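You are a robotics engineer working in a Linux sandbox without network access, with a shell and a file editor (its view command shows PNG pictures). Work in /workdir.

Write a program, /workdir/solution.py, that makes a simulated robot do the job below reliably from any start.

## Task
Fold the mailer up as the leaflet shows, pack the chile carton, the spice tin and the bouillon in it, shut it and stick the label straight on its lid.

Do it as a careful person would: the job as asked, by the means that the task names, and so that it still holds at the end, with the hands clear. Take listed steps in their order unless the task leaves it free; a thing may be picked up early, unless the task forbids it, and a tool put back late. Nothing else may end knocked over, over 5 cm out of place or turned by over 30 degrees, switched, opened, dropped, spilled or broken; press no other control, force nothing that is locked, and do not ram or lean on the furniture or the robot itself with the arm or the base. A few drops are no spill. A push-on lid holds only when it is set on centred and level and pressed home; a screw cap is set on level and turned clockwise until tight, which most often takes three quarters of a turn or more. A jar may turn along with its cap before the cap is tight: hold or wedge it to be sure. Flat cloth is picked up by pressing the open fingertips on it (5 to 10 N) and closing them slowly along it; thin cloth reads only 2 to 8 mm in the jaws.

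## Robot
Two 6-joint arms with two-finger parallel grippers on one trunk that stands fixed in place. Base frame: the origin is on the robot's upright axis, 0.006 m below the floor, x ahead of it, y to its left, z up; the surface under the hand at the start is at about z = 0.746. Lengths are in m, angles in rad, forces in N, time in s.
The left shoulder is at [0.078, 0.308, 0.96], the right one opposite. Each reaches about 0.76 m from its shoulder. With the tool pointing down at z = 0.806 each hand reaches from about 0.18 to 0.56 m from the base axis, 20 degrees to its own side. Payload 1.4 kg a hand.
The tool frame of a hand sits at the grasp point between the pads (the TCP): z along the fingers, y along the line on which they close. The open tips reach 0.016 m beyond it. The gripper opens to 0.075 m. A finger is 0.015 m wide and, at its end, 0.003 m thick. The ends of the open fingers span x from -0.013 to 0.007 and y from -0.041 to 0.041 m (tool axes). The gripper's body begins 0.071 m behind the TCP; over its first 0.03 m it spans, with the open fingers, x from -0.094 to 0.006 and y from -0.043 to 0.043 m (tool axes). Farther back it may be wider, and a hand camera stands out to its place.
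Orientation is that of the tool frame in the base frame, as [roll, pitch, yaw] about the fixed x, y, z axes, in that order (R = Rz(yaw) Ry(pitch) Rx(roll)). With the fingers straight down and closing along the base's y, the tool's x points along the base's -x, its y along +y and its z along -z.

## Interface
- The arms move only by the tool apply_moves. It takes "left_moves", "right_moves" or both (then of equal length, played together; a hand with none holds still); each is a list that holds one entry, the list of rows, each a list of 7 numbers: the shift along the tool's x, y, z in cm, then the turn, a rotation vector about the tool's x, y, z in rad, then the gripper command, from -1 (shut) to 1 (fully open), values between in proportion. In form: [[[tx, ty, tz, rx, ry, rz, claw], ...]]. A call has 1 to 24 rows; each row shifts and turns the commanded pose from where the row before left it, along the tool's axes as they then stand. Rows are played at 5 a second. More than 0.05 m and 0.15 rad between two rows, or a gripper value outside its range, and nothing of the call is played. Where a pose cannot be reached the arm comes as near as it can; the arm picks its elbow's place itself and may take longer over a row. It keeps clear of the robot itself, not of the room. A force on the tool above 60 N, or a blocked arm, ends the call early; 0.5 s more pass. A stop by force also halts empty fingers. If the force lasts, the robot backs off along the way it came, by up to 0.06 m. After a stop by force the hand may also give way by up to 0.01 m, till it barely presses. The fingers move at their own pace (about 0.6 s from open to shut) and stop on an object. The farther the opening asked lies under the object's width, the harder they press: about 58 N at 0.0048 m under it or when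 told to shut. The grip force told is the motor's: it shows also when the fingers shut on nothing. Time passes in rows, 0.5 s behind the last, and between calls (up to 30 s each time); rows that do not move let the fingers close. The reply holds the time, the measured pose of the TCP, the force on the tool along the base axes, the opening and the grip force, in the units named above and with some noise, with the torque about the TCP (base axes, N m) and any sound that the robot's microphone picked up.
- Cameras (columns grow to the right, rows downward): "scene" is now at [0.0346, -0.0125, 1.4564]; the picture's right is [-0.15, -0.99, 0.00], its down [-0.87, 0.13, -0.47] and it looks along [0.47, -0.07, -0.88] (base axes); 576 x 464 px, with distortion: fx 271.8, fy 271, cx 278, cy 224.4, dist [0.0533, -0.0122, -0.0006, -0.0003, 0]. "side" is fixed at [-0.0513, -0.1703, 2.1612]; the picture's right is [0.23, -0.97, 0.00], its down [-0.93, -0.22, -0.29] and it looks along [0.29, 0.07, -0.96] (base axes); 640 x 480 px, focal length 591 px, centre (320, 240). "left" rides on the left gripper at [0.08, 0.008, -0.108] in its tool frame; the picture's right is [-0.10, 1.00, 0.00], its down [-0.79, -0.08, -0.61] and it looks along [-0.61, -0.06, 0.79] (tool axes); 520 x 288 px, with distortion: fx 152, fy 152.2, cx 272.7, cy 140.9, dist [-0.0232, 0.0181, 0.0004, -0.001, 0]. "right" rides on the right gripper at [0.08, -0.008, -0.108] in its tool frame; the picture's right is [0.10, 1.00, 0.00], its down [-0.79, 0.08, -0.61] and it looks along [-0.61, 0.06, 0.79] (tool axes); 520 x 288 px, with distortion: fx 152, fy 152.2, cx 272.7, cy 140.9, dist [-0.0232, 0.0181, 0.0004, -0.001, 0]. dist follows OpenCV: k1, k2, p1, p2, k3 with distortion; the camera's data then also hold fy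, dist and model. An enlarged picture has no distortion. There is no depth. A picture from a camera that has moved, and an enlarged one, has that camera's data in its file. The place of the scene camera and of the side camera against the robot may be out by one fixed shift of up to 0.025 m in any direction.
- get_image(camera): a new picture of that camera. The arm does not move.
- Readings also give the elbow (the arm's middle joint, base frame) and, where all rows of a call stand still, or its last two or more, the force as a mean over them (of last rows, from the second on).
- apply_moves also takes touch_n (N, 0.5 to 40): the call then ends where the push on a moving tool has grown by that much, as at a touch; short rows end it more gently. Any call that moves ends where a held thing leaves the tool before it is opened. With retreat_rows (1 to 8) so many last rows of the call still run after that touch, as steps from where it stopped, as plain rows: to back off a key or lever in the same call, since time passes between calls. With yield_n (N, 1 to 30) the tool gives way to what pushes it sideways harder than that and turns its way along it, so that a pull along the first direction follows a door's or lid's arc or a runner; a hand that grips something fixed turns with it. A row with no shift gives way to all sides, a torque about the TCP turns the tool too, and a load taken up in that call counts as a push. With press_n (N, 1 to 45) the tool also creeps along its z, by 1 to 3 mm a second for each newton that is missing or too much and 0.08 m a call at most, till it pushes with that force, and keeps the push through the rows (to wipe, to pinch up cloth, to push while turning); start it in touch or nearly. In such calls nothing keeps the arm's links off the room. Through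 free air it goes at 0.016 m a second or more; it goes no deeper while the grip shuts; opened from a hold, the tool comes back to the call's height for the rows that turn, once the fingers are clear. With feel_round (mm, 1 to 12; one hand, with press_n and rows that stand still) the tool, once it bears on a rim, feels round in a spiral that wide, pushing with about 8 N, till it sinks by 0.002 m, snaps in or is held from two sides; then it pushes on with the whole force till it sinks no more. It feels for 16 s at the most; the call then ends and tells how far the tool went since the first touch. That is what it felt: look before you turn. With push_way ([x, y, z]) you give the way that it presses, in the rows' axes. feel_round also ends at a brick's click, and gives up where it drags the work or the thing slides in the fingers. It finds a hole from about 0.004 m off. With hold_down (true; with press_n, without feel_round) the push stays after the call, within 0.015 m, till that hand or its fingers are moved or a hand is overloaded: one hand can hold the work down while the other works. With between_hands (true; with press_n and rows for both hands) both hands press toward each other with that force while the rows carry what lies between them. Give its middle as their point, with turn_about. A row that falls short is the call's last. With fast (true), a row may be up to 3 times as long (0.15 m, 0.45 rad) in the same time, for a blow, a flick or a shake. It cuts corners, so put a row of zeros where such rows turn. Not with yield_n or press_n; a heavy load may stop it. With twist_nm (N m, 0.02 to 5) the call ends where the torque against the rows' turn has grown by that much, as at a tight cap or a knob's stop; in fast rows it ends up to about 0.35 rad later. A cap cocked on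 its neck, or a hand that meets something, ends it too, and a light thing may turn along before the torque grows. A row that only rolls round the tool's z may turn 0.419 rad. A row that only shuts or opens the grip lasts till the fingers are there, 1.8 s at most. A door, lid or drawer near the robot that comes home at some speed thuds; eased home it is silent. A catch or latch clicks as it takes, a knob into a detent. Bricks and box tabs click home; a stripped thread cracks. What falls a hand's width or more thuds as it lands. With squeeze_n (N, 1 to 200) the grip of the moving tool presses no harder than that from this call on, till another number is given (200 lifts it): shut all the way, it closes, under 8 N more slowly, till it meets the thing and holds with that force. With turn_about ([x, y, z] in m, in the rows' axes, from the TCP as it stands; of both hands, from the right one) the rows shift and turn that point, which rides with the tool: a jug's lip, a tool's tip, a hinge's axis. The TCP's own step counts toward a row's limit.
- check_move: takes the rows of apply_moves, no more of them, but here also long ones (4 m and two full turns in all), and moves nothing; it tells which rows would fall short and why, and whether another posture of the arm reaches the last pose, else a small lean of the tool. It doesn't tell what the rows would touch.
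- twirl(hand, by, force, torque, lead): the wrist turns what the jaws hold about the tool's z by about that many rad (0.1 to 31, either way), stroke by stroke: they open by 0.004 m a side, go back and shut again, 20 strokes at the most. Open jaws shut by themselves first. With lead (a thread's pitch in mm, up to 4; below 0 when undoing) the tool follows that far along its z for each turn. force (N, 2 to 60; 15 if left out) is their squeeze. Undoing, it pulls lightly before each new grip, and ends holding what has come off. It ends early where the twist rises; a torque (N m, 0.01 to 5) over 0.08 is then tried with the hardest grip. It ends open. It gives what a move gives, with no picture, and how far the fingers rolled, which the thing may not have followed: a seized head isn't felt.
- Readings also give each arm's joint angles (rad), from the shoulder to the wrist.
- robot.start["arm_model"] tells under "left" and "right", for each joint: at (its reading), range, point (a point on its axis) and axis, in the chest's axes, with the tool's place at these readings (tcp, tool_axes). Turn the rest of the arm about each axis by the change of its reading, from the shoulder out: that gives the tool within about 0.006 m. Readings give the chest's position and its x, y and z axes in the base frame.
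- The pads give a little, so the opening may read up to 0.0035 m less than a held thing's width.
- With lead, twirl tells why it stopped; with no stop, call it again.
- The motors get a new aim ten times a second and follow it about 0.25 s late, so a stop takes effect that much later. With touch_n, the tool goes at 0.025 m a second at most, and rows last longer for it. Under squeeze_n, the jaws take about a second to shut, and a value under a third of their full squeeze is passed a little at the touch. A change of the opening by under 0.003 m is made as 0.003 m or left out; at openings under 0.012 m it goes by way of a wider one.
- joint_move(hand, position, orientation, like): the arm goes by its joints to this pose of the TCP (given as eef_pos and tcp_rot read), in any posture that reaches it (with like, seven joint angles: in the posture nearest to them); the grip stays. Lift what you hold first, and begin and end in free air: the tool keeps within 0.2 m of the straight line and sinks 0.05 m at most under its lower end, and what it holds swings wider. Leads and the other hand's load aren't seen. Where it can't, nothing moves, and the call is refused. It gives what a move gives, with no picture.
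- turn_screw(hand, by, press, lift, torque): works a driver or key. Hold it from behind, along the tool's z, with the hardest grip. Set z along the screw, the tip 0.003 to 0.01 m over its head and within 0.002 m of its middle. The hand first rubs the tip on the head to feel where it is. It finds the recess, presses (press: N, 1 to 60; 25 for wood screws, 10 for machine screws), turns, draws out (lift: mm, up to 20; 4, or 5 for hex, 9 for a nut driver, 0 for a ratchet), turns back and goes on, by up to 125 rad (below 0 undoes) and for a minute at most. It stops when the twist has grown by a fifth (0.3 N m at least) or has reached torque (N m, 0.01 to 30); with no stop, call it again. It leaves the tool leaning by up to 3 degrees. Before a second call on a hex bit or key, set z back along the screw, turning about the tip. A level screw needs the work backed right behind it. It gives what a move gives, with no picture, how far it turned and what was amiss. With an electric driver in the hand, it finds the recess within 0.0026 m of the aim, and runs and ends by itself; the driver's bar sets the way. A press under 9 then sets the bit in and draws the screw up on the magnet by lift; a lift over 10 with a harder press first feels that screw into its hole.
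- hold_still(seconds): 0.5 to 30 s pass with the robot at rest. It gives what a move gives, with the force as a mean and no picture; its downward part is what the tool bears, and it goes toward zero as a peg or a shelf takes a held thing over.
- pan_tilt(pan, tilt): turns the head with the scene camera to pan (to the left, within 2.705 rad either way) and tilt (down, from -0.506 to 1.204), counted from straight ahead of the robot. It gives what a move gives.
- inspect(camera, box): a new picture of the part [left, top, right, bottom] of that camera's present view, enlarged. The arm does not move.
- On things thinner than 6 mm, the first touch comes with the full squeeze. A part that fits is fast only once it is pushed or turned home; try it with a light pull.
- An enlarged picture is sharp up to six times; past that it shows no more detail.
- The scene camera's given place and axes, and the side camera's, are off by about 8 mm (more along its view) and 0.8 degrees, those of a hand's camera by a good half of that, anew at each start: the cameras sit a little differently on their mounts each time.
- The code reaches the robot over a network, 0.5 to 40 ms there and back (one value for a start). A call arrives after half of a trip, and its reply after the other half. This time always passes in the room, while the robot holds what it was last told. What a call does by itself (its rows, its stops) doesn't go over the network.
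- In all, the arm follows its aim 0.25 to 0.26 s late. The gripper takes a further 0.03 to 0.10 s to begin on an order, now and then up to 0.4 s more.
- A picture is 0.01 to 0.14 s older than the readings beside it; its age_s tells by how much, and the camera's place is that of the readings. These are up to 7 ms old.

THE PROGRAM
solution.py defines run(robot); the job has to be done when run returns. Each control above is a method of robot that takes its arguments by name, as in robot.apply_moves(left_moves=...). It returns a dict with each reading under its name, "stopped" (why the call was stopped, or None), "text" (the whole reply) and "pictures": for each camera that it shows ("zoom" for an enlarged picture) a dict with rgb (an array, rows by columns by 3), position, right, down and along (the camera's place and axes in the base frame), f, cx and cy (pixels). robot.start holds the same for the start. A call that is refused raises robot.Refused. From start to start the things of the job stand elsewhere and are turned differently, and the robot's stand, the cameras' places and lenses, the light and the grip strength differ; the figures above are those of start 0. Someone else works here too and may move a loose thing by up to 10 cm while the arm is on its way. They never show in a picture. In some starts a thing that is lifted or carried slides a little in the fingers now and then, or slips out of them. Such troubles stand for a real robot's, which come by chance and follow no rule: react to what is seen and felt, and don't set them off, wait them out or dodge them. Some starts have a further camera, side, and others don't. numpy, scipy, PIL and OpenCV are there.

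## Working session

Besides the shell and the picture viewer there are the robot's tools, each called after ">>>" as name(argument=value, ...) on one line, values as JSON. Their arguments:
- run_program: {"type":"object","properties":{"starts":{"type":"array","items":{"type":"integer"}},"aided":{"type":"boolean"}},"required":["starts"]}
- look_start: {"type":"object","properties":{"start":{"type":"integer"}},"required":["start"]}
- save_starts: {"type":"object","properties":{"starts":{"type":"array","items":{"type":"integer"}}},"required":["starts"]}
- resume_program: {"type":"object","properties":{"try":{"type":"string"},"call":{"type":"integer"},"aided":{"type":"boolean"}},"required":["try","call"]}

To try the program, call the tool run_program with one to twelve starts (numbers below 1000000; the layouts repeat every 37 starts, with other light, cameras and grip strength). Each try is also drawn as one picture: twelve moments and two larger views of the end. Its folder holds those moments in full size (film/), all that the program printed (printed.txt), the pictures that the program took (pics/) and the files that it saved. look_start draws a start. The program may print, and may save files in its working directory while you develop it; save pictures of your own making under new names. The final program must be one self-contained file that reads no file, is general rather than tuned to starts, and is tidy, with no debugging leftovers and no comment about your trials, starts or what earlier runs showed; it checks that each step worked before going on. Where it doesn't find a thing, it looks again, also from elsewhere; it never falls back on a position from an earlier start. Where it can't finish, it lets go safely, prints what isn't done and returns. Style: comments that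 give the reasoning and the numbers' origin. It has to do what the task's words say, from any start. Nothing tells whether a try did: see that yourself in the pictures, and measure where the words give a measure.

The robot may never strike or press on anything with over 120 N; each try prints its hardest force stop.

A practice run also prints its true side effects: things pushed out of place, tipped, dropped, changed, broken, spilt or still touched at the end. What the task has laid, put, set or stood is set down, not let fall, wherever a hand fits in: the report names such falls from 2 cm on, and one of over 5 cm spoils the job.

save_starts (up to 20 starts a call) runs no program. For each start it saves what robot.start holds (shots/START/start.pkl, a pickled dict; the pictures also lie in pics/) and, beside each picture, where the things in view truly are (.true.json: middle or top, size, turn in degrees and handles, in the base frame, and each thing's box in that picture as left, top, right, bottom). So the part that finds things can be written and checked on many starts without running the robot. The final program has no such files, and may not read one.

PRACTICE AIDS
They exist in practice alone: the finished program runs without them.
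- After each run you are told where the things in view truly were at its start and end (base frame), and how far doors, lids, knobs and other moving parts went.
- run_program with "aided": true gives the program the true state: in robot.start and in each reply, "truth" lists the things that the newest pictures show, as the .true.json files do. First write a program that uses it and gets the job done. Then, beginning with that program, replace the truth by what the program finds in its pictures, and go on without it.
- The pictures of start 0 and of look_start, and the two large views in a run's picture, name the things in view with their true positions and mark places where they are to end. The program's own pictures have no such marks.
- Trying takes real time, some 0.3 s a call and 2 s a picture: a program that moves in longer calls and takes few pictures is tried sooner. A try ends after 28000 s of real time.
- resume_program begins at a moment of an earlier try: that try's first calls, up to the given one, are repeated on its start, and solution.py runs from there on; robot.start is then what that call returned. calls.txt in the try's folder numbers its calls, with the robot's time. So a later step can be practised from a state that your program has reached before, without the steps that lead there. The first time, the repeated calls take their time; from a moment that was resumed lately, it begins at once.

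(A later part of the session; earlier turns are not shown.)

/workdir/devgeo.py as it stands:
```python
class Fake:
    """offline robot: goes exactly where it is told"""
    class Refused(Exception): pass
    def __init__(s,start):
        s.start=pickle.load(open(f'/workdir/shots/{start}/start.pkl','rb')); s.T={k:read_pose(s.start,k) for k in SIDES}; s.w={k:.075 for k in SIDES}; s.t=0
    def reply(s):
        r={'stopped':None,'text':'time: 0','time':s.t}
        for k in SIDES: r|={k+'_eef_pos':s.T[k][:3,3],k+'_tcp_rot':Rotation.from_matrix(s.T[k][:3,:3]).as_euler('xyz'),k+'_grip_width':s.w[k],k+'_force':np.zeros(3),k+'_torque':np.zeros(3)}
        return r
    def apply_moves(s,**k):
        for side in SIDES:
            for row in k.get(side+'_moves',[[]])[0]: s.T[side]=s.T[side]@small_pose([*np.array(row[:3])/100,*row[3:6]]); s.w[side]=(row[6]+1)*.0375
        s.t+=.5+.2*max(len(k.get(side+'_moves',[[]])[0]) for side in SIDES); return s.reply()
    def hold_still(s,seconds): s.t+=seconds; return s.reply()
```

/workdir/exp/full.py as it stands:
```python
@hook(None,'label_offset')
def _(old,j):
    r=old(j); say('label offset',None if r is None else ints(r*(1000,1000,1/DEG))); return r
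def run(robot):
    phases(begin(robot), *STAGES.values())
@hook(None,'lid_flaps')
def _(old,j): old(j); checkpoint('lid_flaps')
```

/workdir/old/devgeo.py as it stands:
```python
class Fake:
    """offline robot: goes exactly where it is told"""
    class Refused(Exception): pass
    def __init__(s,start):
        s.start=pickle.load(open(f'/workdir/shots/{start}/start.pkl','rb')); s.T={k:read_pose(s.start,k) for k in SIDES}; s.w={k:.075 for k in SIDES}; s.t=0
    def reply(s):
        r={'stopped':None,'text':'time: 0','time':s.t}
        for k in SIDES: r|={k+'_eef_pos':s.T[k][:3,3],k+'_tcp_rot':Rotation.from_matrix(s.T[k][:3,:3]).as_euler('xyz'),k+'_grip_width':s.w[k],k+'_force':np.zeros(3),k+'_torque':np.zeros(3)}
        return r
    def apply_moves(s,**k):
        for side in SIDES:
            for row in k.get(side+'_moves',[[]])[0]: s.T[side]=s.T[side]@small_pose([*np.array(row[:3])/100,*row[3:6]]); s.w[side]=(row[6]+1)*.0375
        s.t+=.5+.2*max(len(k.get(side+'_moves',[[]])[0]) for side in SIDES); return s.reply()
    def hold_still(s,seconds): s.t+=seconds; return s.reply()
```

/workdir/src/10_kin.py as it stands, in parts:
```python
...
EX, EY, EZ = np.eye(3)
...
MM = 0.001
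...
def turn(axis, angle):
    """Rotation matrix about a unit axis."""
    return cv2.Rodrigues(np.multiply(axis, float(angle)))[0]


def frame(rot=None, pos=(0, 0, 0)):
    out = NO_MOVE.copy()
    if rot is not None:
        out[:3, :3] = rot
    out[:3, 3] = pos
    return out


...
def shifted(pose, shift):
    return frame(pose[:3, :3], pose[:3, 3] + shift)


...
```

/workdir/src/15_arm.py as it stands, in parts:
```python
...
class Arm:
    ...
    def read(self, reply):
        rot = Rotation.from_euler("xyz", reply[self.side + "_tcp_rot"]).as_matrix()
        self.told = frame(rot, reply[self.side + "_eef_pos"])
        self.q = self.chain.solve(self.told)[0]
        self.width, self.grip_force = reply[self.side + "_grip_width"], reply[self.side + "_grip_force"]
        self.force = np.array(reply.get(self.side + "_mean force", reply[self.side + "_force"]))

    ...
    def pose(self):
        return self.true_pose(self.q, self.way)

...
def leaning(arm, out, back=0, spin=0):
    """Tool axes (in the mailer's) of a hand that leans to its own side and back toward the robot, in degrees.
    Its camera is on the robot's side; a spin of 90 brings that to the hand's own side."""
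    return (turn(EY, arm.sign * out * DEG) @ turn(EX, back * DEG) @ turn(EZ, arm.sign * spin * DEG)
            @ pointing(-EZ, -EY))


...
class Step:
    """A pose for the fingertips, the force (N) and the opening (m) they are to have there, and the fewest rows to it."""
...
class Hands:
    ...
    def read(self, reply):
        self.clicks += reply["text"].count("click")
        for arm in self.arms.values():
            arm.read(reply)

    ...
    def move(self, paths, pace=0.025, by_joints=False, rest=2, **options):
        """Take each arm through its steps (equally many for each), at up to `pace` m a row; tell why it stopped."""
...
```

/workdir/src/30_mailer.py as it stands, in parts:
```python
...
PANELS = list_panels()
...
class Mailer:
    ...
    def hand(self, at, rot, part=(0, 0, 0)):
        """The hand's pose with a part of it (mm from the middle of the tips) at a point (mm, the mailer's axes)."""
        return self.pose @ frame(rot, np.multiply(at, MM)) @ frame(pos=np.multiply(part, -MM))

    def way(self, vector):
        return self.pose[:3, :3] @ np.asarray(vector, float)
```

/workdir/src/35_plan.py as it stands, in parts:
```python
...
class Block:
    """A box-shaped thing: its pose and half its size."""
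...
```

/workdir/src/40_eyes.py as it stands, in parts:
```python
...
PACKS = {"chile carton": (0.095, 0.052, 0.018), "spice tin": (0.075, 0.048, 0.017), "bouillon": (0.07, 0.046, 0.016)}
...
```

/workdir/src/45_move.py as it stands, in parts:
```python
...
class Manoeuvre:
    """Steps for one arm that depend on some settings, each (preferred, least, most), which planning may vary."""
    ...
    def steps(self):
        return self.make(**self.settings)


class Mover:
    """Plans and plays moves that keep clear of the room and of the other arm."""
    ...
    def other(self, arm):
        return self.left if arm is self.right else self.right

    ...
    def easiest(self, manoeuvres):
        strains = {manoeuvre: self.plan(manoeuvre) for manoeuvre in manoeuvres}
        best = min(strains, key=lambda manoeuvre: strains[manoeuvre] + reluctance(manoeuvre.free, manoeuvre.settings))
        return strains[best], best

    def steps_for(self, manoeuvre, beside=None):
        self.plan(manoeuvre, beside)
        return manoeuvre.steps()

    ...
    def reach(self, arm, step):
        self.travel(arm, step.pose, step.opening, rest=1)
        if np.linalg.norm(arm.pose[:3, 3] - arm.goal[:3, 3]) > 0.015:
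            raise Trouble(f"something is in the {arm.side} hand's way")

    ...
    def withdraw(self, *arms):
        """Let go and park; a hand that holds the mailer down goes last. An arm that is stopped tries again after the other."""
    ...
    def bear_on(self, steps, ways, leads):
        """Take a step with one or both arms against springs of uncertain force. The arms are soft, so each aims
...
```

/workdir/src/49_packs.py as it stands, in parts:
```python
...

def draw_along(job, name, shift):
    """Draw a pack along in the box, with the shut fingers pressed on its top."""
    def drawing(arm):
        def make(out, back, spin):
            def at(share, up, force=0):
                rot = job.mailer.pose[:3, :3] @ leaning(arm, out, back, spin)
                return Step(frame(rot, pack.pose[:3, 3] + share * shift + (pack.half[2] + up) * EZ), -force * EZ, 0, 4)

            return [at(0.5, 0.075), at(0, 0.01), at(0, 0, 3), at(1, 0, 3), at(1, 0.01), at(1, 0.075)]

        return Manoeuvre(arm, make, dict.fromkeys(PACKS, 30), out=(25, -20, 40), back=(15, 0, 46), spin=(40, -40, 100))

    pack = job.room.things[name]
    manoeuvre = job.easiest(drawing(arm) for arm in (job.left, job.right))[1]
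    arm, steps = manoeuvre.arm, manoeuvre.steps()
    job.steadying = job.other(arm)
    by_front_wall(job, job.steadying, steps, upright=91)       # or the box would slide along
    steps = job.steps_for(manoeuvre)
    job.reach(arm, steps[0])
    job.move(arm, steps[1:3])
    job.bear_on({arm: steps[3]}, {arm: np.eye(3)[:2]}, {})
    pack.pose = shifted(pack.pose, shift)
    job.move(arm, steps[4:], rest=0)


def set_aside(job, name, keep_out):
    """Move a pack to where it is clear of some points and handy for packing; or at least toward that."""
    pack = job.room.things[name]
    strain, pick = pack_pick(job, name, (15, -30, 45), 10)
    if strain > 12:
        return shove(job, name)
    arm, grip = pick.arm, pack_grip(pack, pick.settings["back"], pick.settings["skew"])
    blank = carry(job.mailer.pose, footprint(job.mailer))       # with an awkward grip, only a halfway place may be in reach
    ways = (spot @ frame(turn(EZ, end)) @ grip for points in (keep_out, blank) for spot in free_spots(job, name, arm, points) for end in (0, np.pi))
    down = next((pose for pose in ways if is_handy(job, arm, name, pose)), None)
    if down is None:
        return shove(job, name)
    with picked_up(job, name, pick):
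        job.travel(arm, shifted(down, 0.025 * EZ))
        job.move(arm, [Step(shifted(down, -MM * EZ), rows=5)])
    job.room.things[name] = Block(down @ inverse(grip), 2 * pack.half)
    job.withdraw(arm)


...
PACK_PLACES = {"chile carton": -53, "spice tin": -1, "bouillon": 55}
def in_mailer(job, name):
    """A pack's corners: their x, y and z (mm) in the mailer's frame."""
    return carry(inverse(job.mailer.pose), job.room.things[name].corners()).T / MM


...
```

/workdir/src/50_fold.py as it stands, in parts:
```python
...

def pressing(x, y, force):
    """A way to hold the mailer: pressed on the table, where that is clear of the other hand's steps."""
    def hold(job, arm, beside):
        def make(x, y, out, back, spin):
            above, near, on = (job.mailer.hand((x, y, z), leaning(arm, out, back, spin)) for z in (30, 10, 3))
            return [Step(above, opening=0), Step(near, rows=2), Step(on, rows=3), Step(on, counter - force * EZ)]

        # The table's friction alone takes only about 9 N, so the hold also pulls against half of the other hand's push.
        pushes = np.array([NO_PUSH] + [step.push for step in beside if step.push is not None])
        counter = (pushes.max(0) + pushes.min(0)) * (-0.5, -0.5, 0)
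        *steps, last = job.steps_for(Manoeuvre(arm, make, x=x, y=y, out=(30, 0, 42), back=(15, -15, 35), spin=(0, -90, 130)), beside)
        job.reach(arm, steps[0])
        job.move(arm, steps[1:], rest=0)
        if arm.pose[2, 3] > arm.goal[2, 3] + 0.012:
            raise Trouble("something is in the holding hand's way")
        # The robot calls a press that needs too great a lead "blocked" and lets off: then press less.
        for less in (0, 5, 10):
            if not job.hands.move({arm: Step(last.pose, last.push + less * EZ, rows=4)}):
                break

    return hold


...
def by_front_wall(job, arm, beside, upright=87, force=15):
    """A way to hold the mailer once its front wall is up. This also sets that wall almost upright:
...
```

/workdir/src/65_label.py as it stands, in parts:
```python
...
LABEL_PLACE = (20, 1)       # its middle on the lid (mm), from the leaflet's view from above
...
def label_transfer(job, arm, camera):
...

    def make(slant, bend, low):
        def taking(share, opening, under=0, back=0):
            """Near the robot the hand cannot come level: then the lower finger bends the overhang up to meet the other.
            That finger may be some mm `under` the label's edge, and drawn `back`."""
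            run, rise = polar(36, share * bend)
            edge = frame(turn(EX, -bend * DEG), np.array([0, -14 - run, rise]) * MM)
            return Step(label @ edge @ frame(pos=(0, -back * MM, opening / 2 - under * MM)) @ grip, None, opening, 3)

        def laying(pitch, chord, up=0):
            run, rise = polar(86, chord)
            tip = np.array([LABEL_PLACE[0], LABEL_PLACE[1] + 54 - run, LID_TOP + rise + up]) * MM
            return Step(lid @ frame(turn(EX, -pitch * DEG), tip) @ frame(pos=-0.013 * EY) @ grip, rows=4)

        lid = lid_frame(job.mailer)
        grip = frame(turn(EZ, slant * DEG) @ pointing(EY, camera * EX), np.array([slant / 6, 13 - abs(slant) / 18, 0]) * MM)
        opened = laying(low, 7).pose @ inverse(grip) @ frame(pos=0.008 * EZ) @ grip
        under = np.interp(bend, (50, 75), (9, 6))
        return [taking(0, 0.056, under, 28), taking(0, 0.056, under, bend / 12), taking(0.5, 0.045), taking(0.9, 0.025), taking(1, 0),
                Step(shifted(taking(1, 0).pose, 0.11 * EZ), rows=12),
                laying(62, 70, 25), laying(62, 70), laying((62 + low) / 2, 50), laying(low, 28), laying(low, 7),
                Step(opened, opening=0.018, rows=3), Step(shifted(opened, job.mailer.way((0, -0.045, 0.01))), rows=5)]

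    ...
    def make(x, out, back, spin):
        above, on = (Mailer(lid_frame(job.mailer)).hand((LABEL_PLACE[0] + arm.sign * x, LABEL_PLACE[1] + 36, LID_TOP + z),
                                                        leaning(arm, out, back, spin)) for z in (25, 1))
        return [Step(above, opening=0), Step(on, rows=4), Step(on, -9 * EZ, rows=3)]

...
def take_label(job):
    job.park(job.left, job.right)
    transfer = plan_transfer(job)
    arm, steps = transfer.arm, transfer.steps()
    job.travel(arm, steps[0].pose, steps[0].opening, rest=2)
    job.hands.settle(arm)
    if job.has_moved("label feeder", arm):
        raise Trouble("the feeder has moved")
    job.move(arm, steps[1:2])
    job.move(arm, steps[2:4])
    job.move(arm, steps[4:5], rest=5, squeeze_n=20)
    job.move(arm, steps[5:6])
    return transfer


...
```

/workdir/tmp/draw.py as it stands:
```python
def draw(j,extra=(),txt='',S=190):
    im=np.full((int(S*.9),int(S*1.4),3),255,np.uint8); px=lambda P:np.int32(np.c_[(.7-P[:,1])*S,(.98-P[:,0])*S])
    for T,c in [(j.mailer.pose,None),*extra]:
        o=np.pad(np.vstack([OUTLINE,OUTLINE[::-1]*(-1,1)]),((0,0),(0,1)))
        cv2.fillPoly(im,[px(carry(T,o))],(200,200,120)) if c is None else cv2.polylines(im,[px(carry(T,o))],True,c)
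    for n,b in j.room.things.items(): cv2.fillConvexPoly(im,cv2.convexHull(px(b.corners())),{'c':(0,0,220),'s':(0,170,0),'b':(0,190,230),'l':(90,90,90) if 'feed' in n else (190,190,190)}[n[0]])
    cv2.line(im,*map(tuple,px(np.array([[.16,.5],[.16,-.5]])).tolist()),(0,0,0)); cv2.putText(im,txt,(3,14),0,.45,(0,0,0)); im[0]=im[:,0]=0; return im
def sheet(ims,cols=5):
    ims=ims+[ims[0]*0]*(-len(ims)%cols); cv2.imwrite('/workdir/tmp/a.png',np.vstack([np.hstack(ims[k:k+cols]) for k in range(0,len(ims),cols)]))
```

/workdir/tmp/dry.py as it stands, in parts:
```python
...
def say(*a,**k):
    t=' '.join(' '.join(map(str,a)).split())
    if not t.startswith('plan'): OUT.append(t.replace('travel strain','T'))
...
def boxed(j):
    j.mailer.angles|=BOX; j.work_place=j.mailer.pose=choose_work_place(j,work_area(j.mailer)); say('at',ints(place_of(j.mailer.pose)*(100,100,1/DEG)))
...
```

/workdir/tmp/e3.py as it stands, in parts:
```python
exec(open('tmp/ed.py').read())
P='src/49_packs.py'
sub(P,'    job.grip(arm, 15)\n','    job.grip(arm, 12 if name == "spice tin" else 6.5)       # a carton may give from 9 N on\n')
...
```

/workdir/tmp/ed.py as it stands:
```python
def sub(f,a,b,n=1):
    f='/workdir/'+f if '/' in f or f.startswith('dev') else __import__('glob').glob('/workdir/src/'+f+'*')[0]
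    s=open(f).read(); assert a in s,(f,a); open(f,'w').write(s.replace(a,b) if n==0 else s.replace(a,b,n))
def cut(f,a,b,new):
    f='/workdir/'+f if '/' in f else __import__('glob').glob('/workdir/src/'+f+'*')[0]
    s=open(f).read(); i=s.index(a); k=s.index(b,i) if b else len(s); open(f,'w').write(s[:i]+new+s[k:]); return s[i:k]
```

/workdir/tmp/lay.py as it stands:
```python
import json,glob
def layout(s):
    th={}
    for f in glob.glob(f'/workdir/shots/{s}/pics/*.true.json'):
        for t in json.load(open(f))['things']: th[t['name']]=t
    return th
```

```bash
cd /workdir && python3 - <<'E'
exec(open('tmp/ed.py').read())
sub('65','    def make(slant, bend, low):','    def make(slant, bend, low, aside=0):')
sub('65','tip = np.array([LABEL_PLACE[0], LABEL','tip = np.array([LABEL_PLACE[0] + aside, LABEL')
sub('65','''    job.move(arm, steps[5:6])
''','''    # The hand has not quite the label's middle, and its joints' friction will keep it some 3 mm outward over the lid.
    transfer.settings["aside"] = (arm.pose - arm.goal)[:3, 3] @ job.room.things["label feeder"].pose[:3, 0] / MM - 3 * arm.sign
    job.move(arm, steps[5:6])
''')
E
cat >> tmp/hdr.py <<'E'
def _clasp(s,arm,w,f): arm.holding=True; s.move(arm,[Step(arm.goal,opening=w)]); arm.width=w; return True
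Mover.clasp=_clasp
E
cat tmp/dry.py | cut -c1-220; W=200 ./dry "[2,26]" "[boxed,packing,shutting,labelling]"
```

```text
exec(open('/workdir/tmp/hdr.py').read()); exec(open('tmp/draw.py').read())
OUT=[]
def say(*a,**k):
    t=' '.join(' '.join(map(str,a)).split())
    if not t.startswith('plan'): OUT.append(t.replace('travel strain','T'))
print_=print
def print(*a): OUT.append(' '.join(map(str,a)))
def rep(s,m,beside):
    W=s.strains(m.arm,m.steps(),m.touch,beside)
    if sum(W.values())>int(os.environ.get('S',13)): say(getattr(m.make,'func',m.make).__qualname__.split('.')[0],m.arm.side[0],*[f'{SHORT.get(k,k)}:{v:.0f}' for k,v in W.items() if v>3])
@hook(Mover,'steps_for')
def _(old,s,m,beside=None): st=old(s,m,beside); rep(s,m,beside); return st
@hook(Mover,'easiest')
def _(old,s,ms):
    c,m=old(s,ms)
    if 'pack_pick' not in getattr(m.make,'func',m.make).__qualname__: rep(s,m,None)
    if 'label_tr' in getattr(m.make,'func',m.make).__qualname__: say('L',m.arm.side[0],ints(m.settings.values()))
    return c,m
@hook(Mover,'grip')
def _(old,s,arm,force):
    old(s,arm,force); near=[k for k in PACKS if k in s.room.things and s.room.things[k].distance(arm.goal[:3,3])<.005]
    if near: arm.width=PACKS[near[0]][1]
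@hook(None,'set_aside')
def _(old,j,n,k): old(j,n,k); say('aside',n[0],ints(j.room.things[n].pose[:2,3],100))
@hook(Mover,'perform')
def _(old,s,m):
    old(s,m)
    if 'shove' in getattr(m.make,'func',m.make).__qualname__: st=m.steps(); b=s.room.things[next(iter(m.touch))]; b.pose=shifted(b.pose,(st[2].pose-st[1].pose)[:3,3]*.7); say('SHOVE')
@hook(None,'slide_blank')
def _(old,j,g): old(j,g); say('slide',ints(g[j.left][0].at[:2]),'>',ints(place_of(j.mailer.pose)*(100,100,1/DEG)))
@hook(None,"insist")
def _(old,j,what,done,act,creases=(),tries=3):
    for _ in range(tries):
        if done(): return
        act(); j.withdraw(j.left,j.right)
    if not done(): raise Trouble(what)
@hook(None,'turn_box')
def _(old,j,p): old(j,p); say('TURN',ints(place_of(p)[2:]/DEG))
@hook(None,'lay_label')
def _(old,j,t): old(j,t); j.labelled=np.zeros(3)
def label_offset(j): return getattr(j,'labelled',None)
def boxed(j):
    j.mailer.angles|=BOX; j.work_place=j.mailer.pose=choose_work_place(j,work_area(j.mailer)); say('at',ints(place_of(j.mailer.pose)*(100,100,1/DEG)))
def packed(j):
    boxed(j); [j.room.things.pop(k) for k in PACKS]
def shut(j):
    packed(j); j.mailer.angles|={'lid':91,'tuck flap':90,'left lid wing':90,'right lid wing':90}
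ims=[]
for n in eval(sys.argv[1]):
    t=time.time(); j=fake(None,n=n); OUT.clear(); D.seen.clear(); T=j.mailer.pose
    try:
        for f in eval(sys.argv[2]): f(j)
    except Trouble as e: OUT.append('FAIL '+str(e)+' @'+'/'.join(f.name for f in traceback.extract_tb(e.__traceback__) if f.name[0] not in '_<')[-70:])
    print_(n,'; '.join(dict.fromkeys(OUT)),f'{time.time()-t:.0f}s',flush=True); ims.append(draw(j,[(T,(255,0,0))],str(n),150))
if len(sys.argv)>3: sheet(ims,6)
Traceback (most recent call last):
  File "/workdir/tmp/dry.py", line 50, in <module>
    t=time.time(); j=fake(None,n=n); OUT.clear(); D.seen.clear(); T=j.mailer.pose
                     ~~~~^^^^^^^^^^
  File "<string>", line 20, in fake
  File "<string>", line 27, in _
KeyError: 'left_grip_force'
Traceback (most recent call last):
  File "/workdir/tmp/dry.py", line 50, in <module>
    t=time.time(); j=fake(None,n=n); OUT.clear(); D.seen.clear(); T=j.mailer.pose
                     ~~~~^^^^^^^^^^
  File "<string>", line 20, in fake
  File "<string>", line 27, in _
KeyError: 'left_grip_force'
```

```bash
cd /workdir && grep -n "grip_width" devgeo.py | cut -c1-260; sed -i "s/s+'_grip_width'/s+'_grip_force':0,s+'_grip_width'/; s/k+'_grip_width'/k+'_grip_force':0,k+'_grip_width'/" devgeo.py; grep -n "grip_force" devgeo.py | cut -c1-100
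cat >> tmp/dry_extra.py <<'E'
E
python3 - <<'E'
s=open('/workdir/tmp/dry.py').read()
s=s.replace("ims=[]\n","""def dropped(j):
    boxed(j)
    for k,x,y in (('chile carton',-70,10),('bouillon',72,-20),('chile carton',-35,-18)):
        j.room.things[k]=Block(j.mailer.pose@frame(turn(EZ,1.6),(x*MM,y*MM,.01)),PACKS[k]); draw_along(j,k,j.mailer.way(((PACK_PLACES[k]-x)*MM,-y*MM,0))); j.withdraw(j.left,j.right); say('drew',k,x)
ims=[]
""",1); open('/workdir/tmp/dry.py','w').write(s)
E
W=300 ./dry "[2,26]" "[boxed,packing,shutting,labelling]"; W=400 S=3 ./dry "[2,4]" "[dropped]"
```

```text
8:        for k in SIDES: r|={k+'_eef_pos':s.T[k][:3,3],k+'_tcp_rot':Rotation.from_matrix(s.T[k][:3,:3]).as_euler('xyz'),k+'_grip_width':s.w[k],k+'_force':np.zeros(3),k+'_torque':np.zeros(3)}
8:        for k in SIDES: r|={k+'_eef_pos':s.T[k][:3,3],k+'_tcp_rot':Rotation.from_matrix(s.T[k][:3,
2 place 41,7,-88; at 41,7,-88; aside c 46,33; aside b 30,-19; L r 0,57,39 70s
26 place 41,0,-88; at 41,0,-88; pack_lowering l lid:16 tuck:10; L r -5,75,38 62s
2 place 41,7,-88; at 41,7,-88; by_front_wall l arm:80 Lt:5 Li:6 pushing arm:42; draw_along r arm:46; T draw_along r 0,46,46 arm:46; T r 34,34,0; drew chile carton -70; by_front_wall l arm:34; drew bouillon 72; by_front_wall r arm:26; drew chile carton -35 13s
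4 place 41,-2,-88; at 41,-2,-88; by_front_wall r arm:31; draw_along l arm:17; drew chile carton -70; by_front_wall l arm:34; drew bouillon 72; by_front_wall r arm:22; drew chile carton -35 13s
```

```bash
cd /workdir && python3 - <<'E'
exec(open('tmp/ed.py').read())
P='src/49_packs.py'
sub('50','def pressing(x, y, force):','def pressing(x, y, force, height=0):')
sub('50','job.mailer.hand((x, y, z), leaning(arm, out, back, spin)) for z in (30, 10, 3))','job.mailer.hand((x, y, height + z), leaning(arm, out, back, spin)) for z in (30, 10, 3))')
sub('50','''        *steps, last = job.steps_for(Manoeuvre(arm, make, x=x, y=y, out''','''        touch = dict.fromkeys(PANELS, 15) if height else {}
        *steps, last = job.steps_for(Manoeuvre(arm, make, touch, x=x, y=y, out''')
sub(P,'''    by_front_wall(job, job.steadying, steps, upright=91)       # or the box would slide along
''','''    wall = 100 * job.steadying.sign
    pressing((wall, wall - 1, wall + 1), (0, -40, 20), 12, height=63)(job, job.steadying, steps)       # or the box would slide along
''')
sub(P,'''    manoeuvre = job.easiest(drawing(arm) for arm in (job.left, job.right))[1]
    arm, steps = manoeuvre.arm, manoeuvre.steps()
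    job.steadying = job.other(arm)
''','''    arm, job.steadying = (job.left, job.right)[::1 if in_mailer(job, name)[0].mean() < 0 else -1]
    steps = job.steps_for(drawing(arm))
''')
sub(P,'''    steps = job.steps_for(manoeuvre)
''','')
s=open(P).read(); a=s.index('def draw_along'); b=s.index('def set_aside')
s=s[:a]+'''def draw_along(job, name, shift):
    """Draw a pack along in the box with the shut fingers pressed on its top, while the other hand holds the far side wall down."""
    def make(out, back, spin):
        def at(share, up, force=0):
            rot = job.mailer.pose[:3, :3] @ leaning(arm, out, back, spin)
            return Step(frame(rot, pack.pose[:3, 3] + share * shift + (pack.half[2] + up) * EZ), -force * EZ, 0, 4)

        return [at(0.5, 0.075), at(0, 0.01), at(0, 0, 2), at(1, 0, 2), at(1, 0.01), at(1, 0.075)]

    pack = job.room.things[name]
    arm, job.steadying = (job.left, job.right) if in_mailer(job, name)[0].mean() < 0 else (job.right, job.left)
    steps = job.steps_for(Manoeuvre(arm, make, dict.fromkeys(PACKS, 30), out=(15, -20, 40), back=(15, 0, 46), spin=(20, -40, 100)))
    wall = -100 * arm.sign
    pressing((wall, wall - 1, wall + 1), (0, -40, 20), 12, height=63)(job, job.steadying, steps)
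    job.reach(arm, steps[0])
    job.move(arm, steps[1:3])
    job.bear_on({arm: steps[3]}, {arm: np.eye(3)[:2]}, {})
    pack.pose = shifted(pack.pose, shift)
    job.move(arm, steps[4:], rest=0)


'''+s[b:]; open(P,'w').write(s)
E
W=400 S=3 ./dry "[2,4]" "[dropped]"; ./mk exp/full.py
```

```text
2 place 41,7,-88; at 41,7,-88; drew chile carton -70; drew bouillon 72; drew chile carton -35 3s
4 place 41,-2,-88; at 41,-2,-88; drew chile carton -70; drew bouillon 72; drew chile carton -35 4s
```

>>> run_program(starts=[25,35,4,63,62,39,70,43,50,54,68,38], aided=true)

```text
start 25: the program ran to its end; ended at 1137 s after 619 calls; force stops 0; side effects: kit chiles broken; picture: runs/087_start25/film.png
truly, at the start (base frame, m): mailer middle [0.301, 0.156, 0.737], turned -76.0 degrees; chile carton middle [0.51, 0.419, 0.744], turned 38.0 degrees; mailer inside top [0.305, 0.157, 0.738], turned -76.0 degrees; spice tin middle [0.313, 0.478, 0.744], turned 11.0 degrees; bouillon middle [0.412, -0.332, 0.743], turned -95.0 degrees; label middle [0.545, -0.155, 0.81], turned -40.0 degrees; mailer left outer wall middle [0.27, 0.287, 0.737], turned to 0.0 degrees (shut 90.0, open 0.0); mailer left wall top middle [0.262, 0.321, 0.737], turned to 0.0 degrees (shut 90.0, open 0.0); mailer left back ear middle [0.365, 0.305, 0.737], turned to 0.0 degrees (shut 90.0, open 0.0); mailer left inner wall middle [0.254, 0.354, 0.737], turned to 0.0 degrees (shut 90.0, open 0.0); mailer left front ear middle [0.177, 0.259, 0.737], turned to -0.0 degrees (shut 90.0, open 0.0); mailer back wall middle [0.397, 0.179, 0.737], turned to -0.0 degrees (shut 90.0, open 0.0); mailer left lid wing middle [0.465, 0.314, 0.737], turned to 0.0 degrees (shut 90.0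, open 0.0); mailer front wall middle [0.206, 0.133, 0.737], turned to 0.0 degrees (shut 90.0, open 0.0); mailer lid middle [0.491, 0.201, 0.737], turned to -0.0 degrees (shut 90.0, open 0.0); mailer right outer wall middle [0.333, 0.025, 0.737], turned to 0.0 degrees (shut 90.0, open 0.0)
truly, at the end (base frame, m): mailer middle [0.407, 0.059, 0.737], turned -89.0 degrees; chile carton middle [0.455, 0.548, 0.744], turned 36.0 degrees; mailer inside top [0.411, 0.059, 0.738], turned -89.0 degrees; spice tin middle [0.313, 0.478, 0.744], turned 11.0 degrees; bouillon middle [0.412, -0.332, 0.743], turned -95.0 degrees; label middle [0.545, -0.155, 0.81], turned -40.0 degrees; mailer left lid wing middle [0.468, 0.175, 0.866], turned to 9.0 degrees (shut 90.0, open 0.0); mailer left wall top middle [0.404, 0.159, 0.8], turned to 80.0 degrees (shut 90.0, open 0.0); mailer left front ear middle [0.368, 0.158, 0.767], turned to 89.6 degrees (shut 90.0, open 0.0); mailer left outer wall middle [0.404, 0.162, 0.769], turned to 89.6 degrees (shut 90.0, open 0.0); mailer left inner wall middle [0.404, 0.155, 0.77], turned to 99.2 degrees (shut 90.0, open 0.0); mailer left back ear middle [0.441, 0.159, 0.767], turned to 89.6 degrees (shut 90.0, open 0.0); mailer tuck flap middle [0.475, 0.06, 0.958], turned to 0.5 degrees (shut 90.0, open 0.0); mailer lid middle [0.474, 0.06, 0.865], turned to -0.4 degrees (shut 90.0, open 0.0); mailer front wall middle [0.34, 0.057, 0.768], turned to 90.5 degrees (shut 90.0, open 0.0); mailer right lid wing middle [0.477, -0.055, 0.866], turned to 1.2 degrees (shut 90.0, open 0.0)
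truly, parts that move: mailer left outer wall turns from 90 (shut) to 0 (open) degrees: 0 at the start, -0.5 to 90.4 on the way, 89.6 at the end; mailer left wall top turns from 90 (shut) to 0 (open) degrees: 0 at the start, 0 to 99.2 on the way, 80 at the end; mailer left back ear turns from 90 (shut) to 0 (open) degrees: 0 at the start, -16.8 to 155.8 on the way, 89.6 at the end; mailer left inner wall turns from 90 (shut) to 0 (open) degrees: 0 at the start, 0 to 108.2 on the way, 99.2 at the end; mailer left front ear turns from 90 (shut) to 0 (open) degrees: -0 at the start, -17.9 to 161.4 on the way, 89.6 at the end; mailer back wall turns from 90 (shut) to 0 (open) degrees: -0 at the start, -0.1 to 143.8 on the way, 89.6 at the end; mailer left lid wing turns from 90 (shut) to 0 (open) degrees: 0 at the start, -1.9 to 21.2 on the way, 9 at the end; mailer front wall turns from 90 (shut) to 0 (open) degrees: 0 at the start, 0 to 142.8 on the way, 90.5 at the end

start 35: the program ran to its end; ended at 1530 s after 751 calls; force stops 0; side effects: none; picture: runs/087_start35/film.png
truly, at the start (base frame, m): mailer middle [0.319, -0.077, 0.732], turned -129.0 degrees; chile carton middle [0.525, 0.228, 0.74], turned -115.0 degrees; mailer inside top [0.322, -0.079, 0.734], turned -129.0 degrees; spice tin middle [0.315, 0.189, 0.739], turned 25.0 degrees; bouillon middle [0.526, -0.418, 0.739], turned 47.0 degrees; label middle [0.338, -0.52, 0.806], turned -81.0 degrees; label feeder middle [0.371, -0.515, 0.768], turned -81.0 degrees; mailer front wall middle [0.243, -0.015, 0.732], turned to 0.0 degrees (shut 90.0, open 0.0); mailer left front ear middle [0.326, 0.085, 0.732], turned to -0.0 degrees (shut 90.0, open 0.0); mailer left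 outer wall middle [0.404, 0.028, 0.732], turned to 0.0 degrees (shut 90.0, open 0.0); mailer left wall top middle [0.426, 0.055, 0.732], turned to 0.0 degrees (shut 90.0, open 0.0); mailer left inner wall middle [0.448, 0.082, 0.732], turned to 0.0 degrees (shut 90.0, open 0.0); mailer right front ear middle [0.162, -0.117, 0.732], turned to -0.0 degrees (shut 90.0, open 0.0); mailer left back ear middle [0.476, -0.037, 0.732], turned to 0.0 degrees (shut 90.0, open 0.0); mailer back wall middle [0.395, -0.139, 0.732], turned to -0.0 degrees (shut 90.0, open 0.0); mailer right outer wall middle [0.234, -0.182, 0.732], turned to 0.0 degrees (shut 90.0, open 0.0)
truly, at the end (base frame, m): mailer middle [0.373, -0.041, 0.732], turned -86.0 degrees; chile carton middle [0.381, 0.017, 0.743], turned 4.0 degrees; mailer inside top [0.377, -0.041, 0.734], turned -86.0 degrees; spice tin middle [0.387, -0.043, 0.742], turned 1.0 degrees; bouillon middle [0.388, -0.103, 0.742], turned 3.0 degrees; label middle [0.37, -0.061, 0.795], turned -87.0 degrees; label feeder middle [0.371, -0.515, 0.768], turned -81.0 degrees; mailer right wall top middle [0.38, -0.141, 0.796], turned to 80.9 degrees (shut 90.0, open 0.0); mailer right front ear middle [0.343, -0.143, 0.763], turned to 89.6 degrees (shut 90.0, open 0.0); mailer right outer wall middle [0.38, -0.144, 0.764], turned to 89.6 degrees (shut 90.0, open 0.0); mailer right inner wall middle [0.38, -0.137, 0.766], turned to 98.3 degrees (shut 90.0, open 0.0); mailer right lid wing middle [0.379, -0.133, 0.77], turned to 89.1 degrees (shut 90.0, open 0.0); mailer right back ear middle [0.416, -0.138, 0.762], turned to 89.6 degrees (shut 90.0, open 0.0); mailer left wall top middle [0.366, 0.059, 0.796], turned to 79.8 degrees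 (shut 90.0, open 0.0); mailer lid middle [0.374, -0.041, 0.793], turned to 91.0 degrees (shut 90.0, open 0.0); mailer left outer wall middle [0.366, 0.062, 0.764], turned to 89.7 degrees (shut 90.0, open 0.0)
truly, parts that move: mailer front wall turns from 90 (shut) to 0 (open) degrees: 0 at the start, 0 to 143 on the way, 89.3 at the end; mailer left front ear turns from 90 (shut) to 0 (open) degrees: -0 at the start, -18.5 to 167.1 on the way, 89.6 at the end; mailer left outer wall turns from 90 (shut) to 0 (open) degrees: 0 at the start, 0 to 90.4 on the way, 89.7 at the end; mailer left wall top turns from 90 (shut) to 0 (open) degrees: 0 at the start, 0 to 99 on the way, 79.8 at the end; mailer left inner wall turns from 90 (shut) to 0 (open) degrees: 0 at the start, 0 to 109.1 on the way, 99.5 at the end; mailer right front ear turns from 90 (shut) to 0 (open) degrees: -0 at the start, -18.5 to 168.1 on the way, 89.6 at the end; mailer left back ear turns from 90 (shut) to 0 (open) degrees: 0 at the start, -15.8 to 156.1 on the way, 89.6 at the end; mailer back wall turns from 90 (shut) to 0 (open) degrees: -0 at the start, -0 to 108.4 on the way, 91.1 at the end

start 4: the program ran to its end; ended at 1859 s after 993 calls; force stops 0; side effects: none; picture: runs/087_start4/film.png
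truly, at the start (base frame, m): mailer middle [0.448, -0.158, 0.737], turned -106.0 degrees; chile carton middle [0.517, 0.203, 0.744], turned -83.0 degrees; mailer inside top [0.452, -0.159, 0.738], turned -106.0 degrees; spice tin middle [0.409, 0.162, 0.744], turned -115.0 degrees; bouillon middle [0.311, -0.468, 0.743], turned -2.0 degrees; label middle [0.435, -0.486, 0.81], turned -89.0 degrees; mailer left front ear middle [0.391, -0.006, 0.737], turned to -0.0 degrees (shut 90.0, open 0.0); mailer front wall middle [0.354, -0.131, 0.737], turned to 0.0 degrees (shut 90.0, open 0.0); mailer right front ear middle [0.32, -0.256, 0.737], turned to -0.0 degrees (shut 90.0, open 0.0); mailer right inner wall middle [0.392, -0.354, 0.737], turned to 0.0 degrees (shut 90.0, open 0.0); mailer right wall top middle [0.402, -0.321, 0.737], turned to 0.0 degrees (shut 90.0, open 0.0); mailer right outer wall middle [0.411, -0.287, 0.737], turned to 0.0 degrees (shut 90.0, open 0.0); mailer left outer wall middle [0.485, -0.028, 0.737], turned to 0.0 degrees (shut 90.0, open 0.0); mailer left wall top middle [0.495, 0.006, 0.737], turned to 0.0 degrees (shut 90.0, open 0.0); mailer left inner wall middle [0.504, 0.039, 0.737], turned to 0.0 degrees (shut 90.0, open 0.0); label feeder middle [0.468, -0.485, 0.773], turned -89.0 degrees
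truly, at the end (base frame, m): mailer middle [0.396, -0.011, 0.737], turned -90.0 degrees; chile carton middle [0.403, 0.052, 0.747], turned 179.0 degrees; mailer inside top [0.4, -0.011, 0.738], turned -90.0 degrees; spice tin middle [0.397, -0.009, 0.747], turned 0.0 degrees; bouillon middle [0.397, -0.075, 0.746], turned 0.0 degrees; label middle [0.4, -0.032, 0.799], turned -91.0 degrees; label feeder middle [0.468, -0.485, 0.773], turned -89.0 degrees; mailer right wall top middle [0.396, -0.112, 0.8], turned to 80.6 degrees (shut 90.0, open 0.0); mailer left wall top middle [0.396, 0.089, 0.8], turned to 81.6 degrees (shut 90.0, open 0.0); mailer right front ear middle [0.359, -0.111, 0.767], turned to 89.6 degrees (shut 90.0, open 0.0); mailer left front ear middle [0.359, 0.089, 0.767], turned to 89.6 degrees (shut 90.0, open 0.0); mailer right outer wall middle [0.396, -0.115, 0.768], turned to 89.6 degrees (shut 90.0, open 0.0); mailer left outer wall middle [0.396, 0.092, 0.768], turned to 89.6 degrees (shut 90.0, open 0.0); mailer right inner wall middle [0.396, -0.108, 0.77], turned to 98.7 degrees (shut 90.0, open 0.0); mailer right lid wing middle [0.396, -0.103, 0.774], turned to 91.7 degrees (shut 90.0, open 0.0); mailer left inner wall middle [0.396, 0.085, 0.77], turned to 97.6 degrees (shut 90.0, open 0.0)
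truly, parts that move: mailer left front ear turns from 90 (shut) to 0 (open) degrees: -0 at the start, -20.6 to 166.1 on the way, 89.6 at the end; mailer front wall turns from 90 (shut) to 0 (open) degrees: 0 at the start, 0 to 143.7 on the way, 89.6 at the end; mailer right front ear turns from 90 (shut) to 0 (open) degrees: -0 at the start, -20.6 to 161.9 on the way, 89.6 at the end; mailer right inner wall turns from 90 (shut) to 0 (open) degrees: 0 at the start, -0.1 to 109.1 on the way, 98.7 at the end; mailer right wall top turns from 90 (shut) to 0 (open) degrees: 0 at the start, -0.1 to 96.6 on the way, 80.6 at the end; mailer right outer wall turns from 90 (shut) to 0 (open) degrees: 0 at the start, -0.1 to 90.8 on the way, 89.6 at the end; mailer left outer wall turns from 90 (shut) to 0 (open) degrees: 0 at the start, -0.4 to 90.4 on the way, 89.6 at the end; mailer left wall top turns from 90 (shut) to 0 (open) degrees: 0 at the start, -0.1 to 98.3 on the way, 81.6 at the end

start 63: the program ran to its end; ended at 2093 s after 1138 calls; force stops 0; side effects: none; picture: runs/087_start63/film.png
truly, at the start (base frame, m): mailer middle [0.365, -0.021, 0.74], turned -47.0 degrees; chile carton middle [0.57, 0.318, 0.748], turned 170.0 degrees; mailer inside top [0.368, -0.019, 0.742], turned -47.0 degrees; spice tin middle [0.334, 0.288, 0.747], turned 146.0 degrees; bouillon middle [0.266, -0.206, 0.747], turned 60.0 degrees; label middle [0.242, -0.361, 0.814], turned -98.0 degrees; mailer right front ear middle [0.383, -0.182, 0.74], turned to -0.0 degrees (shut 90.0, open 0.0); mailer front wall middle [0.294, -0.088, 0.74], turned to 0.0 degrees (shut 90.0, open 0.0); mailer right outer wall middle [0.457, -0.12, 0.74], turned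 to 0.0 degrees (shut 90.0, open 0.0); mailer right wall top middle [0.481, -0.146, 0.74], turned to 0.0 degrees (shut 90.0, open 0.0); mailer right inner wall middle [0.504, -0.171, 0.74], turned to 0.0 degrees (shut 90.0, open 0.0); label feeder middle [0.275, -0.366, 0.776], turned -98.0 degrees; mailer right back ear middle [0.524, -0.051, 0.74], turned to 0.0 degrees (shut 90.0, open 0.0); mailer back wall middle [0.437, 0.046, 0.74], turned to -0.0 degrees (shut 90.0, open 0.0); mailer left front ear middle [0.206, 0.008, 0.74], turned to -0.0 degrees (shut 90.0, open 0.0); mailer left outer wall middle [0.273, 0.078, 0.74], turned to 0.0 degrees (shut 90.0, open 0.0)
truly, at the end (base frame, m): mailer middle [0.393, 0.053, 0.74], turned -80.0 degrees; chile carton middle [0.386, 0.112, 0.751], turned -171.0 degrees; mailer inside top [0.397, 0.054, 0.742], turned -80.0 degrees; spice tin middle [0.392, 0.052, 0.75], turned -170.0 degrees; bouillon middle [0.421, -0.004, 0.75], turned -170.0 degrees; label middle [0.403, 0.03, 0.803], turned -79.0 degrees; label feeder middle [0.329, -0.375, 0.776], turned -80.0 degrees; mailer left wall top middle [0.375, 0.152, 0.804], turned to 79.9 degrees (shut 90.0, open 0.0); mailer left outer wall middle [0.374, 0.155, 0.772], turned to 89.6 degrees (shut 90.0, open 0.0); mailer left front ear middle [0.339, 0.145, 0.771], turned to 89.6 degrees (shut 90.0, open 0.0); mailer left inner wall middle [0.376, 0.148, 0.773], turned to 99.3 degrees (shut 90.0, open 0.0); mailer left lid wing middle [0.376, 0.142, 0.777], turned to 94.9 degrees (shut 90.0, open 0.0); mailer left back ear middle [0.41, 0.158, 0.77], turned to 89.6 degrees (shut 90.0, open 0.0); instruction leaflet middle [0.67, -0.419, 0.871], turned -100.0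 degrees
truly, parts that move: mailer right front ear turns from 90 (shut) to 0 (open) degrees: -0 at the start, -23 to 157 on the way, 89.6 at the end; mailer front wall turns from 90 (shut) to 0 (open) degrees: 0 at the start, 0 to 144.6 on the way, 89.3 at the end; mailer right outer wall turns from 90 (shut) to 0 (open) degrees: 0 at the start, -0.1 to 90.4 on the way, 89.6 at the end; mailer right wall top turns from 90 (shut) to 0 (open) degrees: 0 at the start, 0 to 98 on the way, 80.1 at the end; mailer right inner wall turns from 90 (shut) to 0 (open) degrees: 0 at the start, 0 to 107.1 on the way, 99.1 at the end; mailer right back ear turns from 90 (shut) to 0 (open) degrees: 0 at the start, -19.5 to 152.1 on the way, 89.6 at the end; mailer back wall turns from 90 (shut) to 0 (open) degrees: -0 at the start, -0 to 144.5 on the way, 91.1 at the end; mailer left front ear turns from 90 (shut) to 0 (open) degrees: -0 at the start, -23 to 168.1 on the way, 89.6 at the end

start 62: the program ran to its end; ended at 1757 s after 886 calls; force stops 0; side effects: none; picture: runs/087_start62/film.png
truly, at the start (base frame, m): mailer middle [0.301, 0.156, 0.737], turned -76.0 degrees; chile carton middle [0.51, 0.419, 0.744], turned 38.0 degrees; mailer inside top [0.305, 0.157, 0.738], turned -76.0 degrees; spice tin middle [0.313, 0.478, 0.744], turned 11.0 degrees; bouillon middle [0.412, -0.332, 0.743], turned -95.0 degrees; label middle [0.545, -0.155, 0.81], turned -40.0 degrees; mailer left back ear middle [0.365, 0.305, 0.737], turned to 0.0 degrees (shut 90.0, open 0.0); mailer left outer wall middle [0.27, 0.287, 0.737], turned to 0.0 degrees (shut 90.0, open 0.0); mailer left lid wing middle [0.465, 0.314, 0.737], turned to 0.0 degrees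 (shut 90.0, open 0.0); mailer back wall middle [0.397, 0.179, 0.737], turned to -0.0 degrees (shut 90.0, open 0.0); mailer left wall top middle [0.262, 0.321, 0.737], turned to 0.0 degrees (shut 90.0, open 0.0); mailer left inner wall middle [0.254, 0.354, 0.737], turned to 0.0 degrees (shut 90.0, open 0.0); mailer lid middle [0.491, 0.201, 0.737], turned to -0.0 degrees (shut 90.0, open 0.0); mailer left front ear middle [0.177, 0.259, 0.737], turned to -0.0 degrees (shut 90.0, open 0.0); mailer front wall middle [0.206, 0.133, 0.737], turned to 0.0 degrees (shut 90.0, open 0.0); mailer tuck flap middle [0.581, 0.223, 0.737], turned to -0.0 degrees (shut 90.0, open 0.0)
truly, at the end (base frame, m): mailer middle [0.391, 0.057, 0.737], turned -90.0 degrees; chile carton middle [0.395, 0.118, 0.747], turned 0.0 degrees; mailer inside top [0.395, 0.057, 0.738], turned -90.0 degrees; spice tin middle [0.404, 0.06, 0.747], turned 0.0 degrees; bouillon middle [0.399, 0.0, 0.746], turned 0.0 degrees; label middle [0.394, 0.035, 0.799], turned -90.0 degrees; mailer left wall top middle [0.391, 0.157, 0.8], turned to 80.3 degrees (shut 90.0, open 0.0); mailer left front ear middle [0.354, 0.157, 0.767], turned to 89.6 degrees (shut 90.0, open 0.0); mailer left outer wall middle [0.391, 0.16, 0.769], turned to 89.6 degrees (shut 90.0, open 0.0); mailer left inner wall middle [0.391, 0.153, 0.77], turned to 98.9 degrees (shut 90.0, open 0.0); mailer left lid wing middle [0.39, 0.149, 0.774], turned to 89.4 degrees (shut 90.0, open 0.0); mailer left back ear middle [0.427, 0.157, 0.766], turned to 89.6 degrees (shut 90.0, open 0.0); mailer lid middle [0.392, 0.057, 0.797], turned to 90.9 degrees (shut 90.0, open 0.0); mailer front wall middle [0.324, 0.056, 0.768], turned to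 89.2 degrees (shut 90.0, open 0.0); mailer tuck flap middle [0.327, 0.056, 0.767], turned to 88.7 degrees (shut 90.0, open 0.0); mailer right wall top middle [0.392, -0.043, 0.8], turned to 79.8 degrees (shut 90.0, open 0.0)
truly, parts that move: mailer left back ear turns from 90 (shut) to 0 (open) degrees: 0 at the start, -24.4 to 154 on the way, 89.6 at the end; mailer left outer wall turns from 90 (shut) to 0 (open) degrees: 0 at the start, -0.1 to 90.4 on the way, 89.6 at the end; mailer left lid wing turns from 90 (shut) to 0 (open) degrees: 0 at the start, 0 to 151.1 on the way, 89.4 at the end; mailer back wall turns from 90 (shut) to 0 (open) degrees: -0 at the start, -0 to 97 on the way, 91.2 at the end; mailer left wall top turns from 90 (shut) to 0 (open) degrees: 0 at the start, 0 to 98.2 on the way, 80.3 at the end; mailer left inner wall turns from 90 (shut) to 0 (open) degrees: 0 at the start, 0 to 105.4 on the way, 98.9 at the end; mailer lid turns from 90 (shut) to 0 (open) degrees: -0 at the start, -7.8 to 90.9 on the way, 90.9 at the end; mailer left front ear turns from 90 (shut) to 0 (open) degrees: -0 at the start, -27.3 to 169.8 on the way, 89.6 at the end

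start 39: the program ran to its end; ended at 1632 s after 818 calls; force stops 0; side effects: none; picture: runs/087_start39/film.png
truly, at the start (base frame, m): mailer middle [0.295, 0.038, 0.735], turned -84.0 degrees; chile carton middle [0.447, 0.318, 0.742], turned 68.0 degrees; mailer inside top [0.299, 0.039, 0.736], turned -84.0 degrees; spice tin middle [0.385, 0.435, 0.742], turned -30.0 degrees; bouillon middle [0.219, -0.286, 0.741], turned -83.0 degrees; label middle [0.351, -0.324, 0.809], turned -75.0 degrees; mailer right outer wall middle [0.309, -0.096, 0.735], turned to 0.0 degrees (shut 90.0, open 0.0); mailer left back ear middle [0.378, 0.177, 0.735], turned to 0.0 degrees (shut 90.0, open 0.0); mailer right wall top middle [0.312, -0.131, 0.735], turned to 0.0 degrees (shut 90.0, open 0.0); mailer right inner wall middle [0.315, -0.165, 0.735], turned to 0.0 degrees (shut 90.0, open 0.0); mailer left outer wall middle [0.282, 0.173, 0.735], turned to 0.0 degrees (shut 90.0, open 0.0); mailer right back ear middle [0.404, -0.081, 0.735], turned to 0.0 degrees (shut 90.0, open 0.0); mailer left wall top middle [0.278, 0.207, 0.735], turned to 0.0 degrees (shut 90.0, open 0.0); mailer right front ear middle [0.212, -0.101, 0.735], turned to -0.0 degrees (shut 90.0, open 0.0); mailer left inner wall middle [0.275, 0.241, 0.735], turned to 0.0 degrees (shut 90.0, open 0.0); mailer left lid wing middle [0.479, 0.173, 0.735], turned to 0.0 degrees (shut 90.0, open 0.0)
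truly, at the end (base frame, m): mailer middle [0.37, 0.075, 0.735], turned -93.0 degrees; chile carton middle [0.382, 0.137, 0.745], turned -6.0 degrees; mailer inside top [0.374, 0.075, 0.736], turned -93.0 degrees; spice tin middle [0.376, 0.079, 0.745], turned -5.0 degrees; bouillon middle [0.368, 0.018, 0.744], turned -3.0 degrees; label middle [0.374, 0.056, 0.798], turned -93.0 degrees; label feeder middle [0.383, -0.316, 0.771], turned -75.0 degrees; mailer left wall top middle [0.375, 0.175, 0.799], turned to 80.5 degrees (shut 90.0, open 0.0); mailer left front ear middle [0.338, 0.177, 0.766], turned to 89.6 degrees (shut 90.0, open 0.0); mailer left outer wall middle [0.375, 0.178, 0.767], turned to 89.6 degrees (shut 90.0, open 0.0); mailer left lid wing middle [0.374, 0.167, 0.772], turned to 89.1 degrees (shut 90.0, open 0.0); mailer left inner wall middle [0.374, 0.171, 0.768], turned to 98.7 degrees (shut 90.0, open 0.0); mailer left back ear middle [0.41, 0.173, 0.765], turned to 89.6 degrees (shut 90.0, open 0.0); mailer lid middle [0.37, 0.075, 0.796], turned to 90.8 degrees (shut 90.0, open 0.0); mailer front wall middle [0.303, 0.078, 0.766], turned to 89.2 degrees (shut 90.0, open 0.0); mailer tuck flap middle [0.306, 0.078, 0.765], turned to 88.8 degrees (shut 90.0, open 0.0)
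truly, parts that move: mailer right outer wall turns from 90 (shut) to 0 (open) degrees: 0 at the start, -0.5 to 90.5 on the way, 89.6 at the end; mailer left back ear turns from 90 (shut) to 0 (open) degrees: 0 at the start, -12.4 to 156.1 on the way, 89.6 at the end; mailer right wall top turns from 90 (shut) to 0 (open) degrees: 0 at the start, 0 to 97.9 on the way, 80.1 at the end; mailer right inner wall turns from 90 (shut) to 0 (open) degrees: 0 at the start, 0 to 110 on the way, 99.2 at the end; mailer left outer wall turns from 90 (shut) to 0 (open) degrees: 0 at the start, -0.1 to 90.4 on the way, 89.6 at the end; mailer right back ear turns from 90 (shut) to 0 (open) degrees: 0 at the start, -12.4 to 154.6 on the way, 89.6 at the end; mailer left wall top turns from 90 (shut) to 0 (open) degrees: 0 at the start, 0 to 98.3 on the way, 80.5 at the end; mailer right front ear turns from 90 (shut) to 0 (open) degrees: -0 at the start, -22.9 to 160.4 on the way, 89.6 at the end

start 70: the program ran to its end; ended at 852 s after 471 calls; force stops 0; side effects: none; picture: runs/087_start70/film.png
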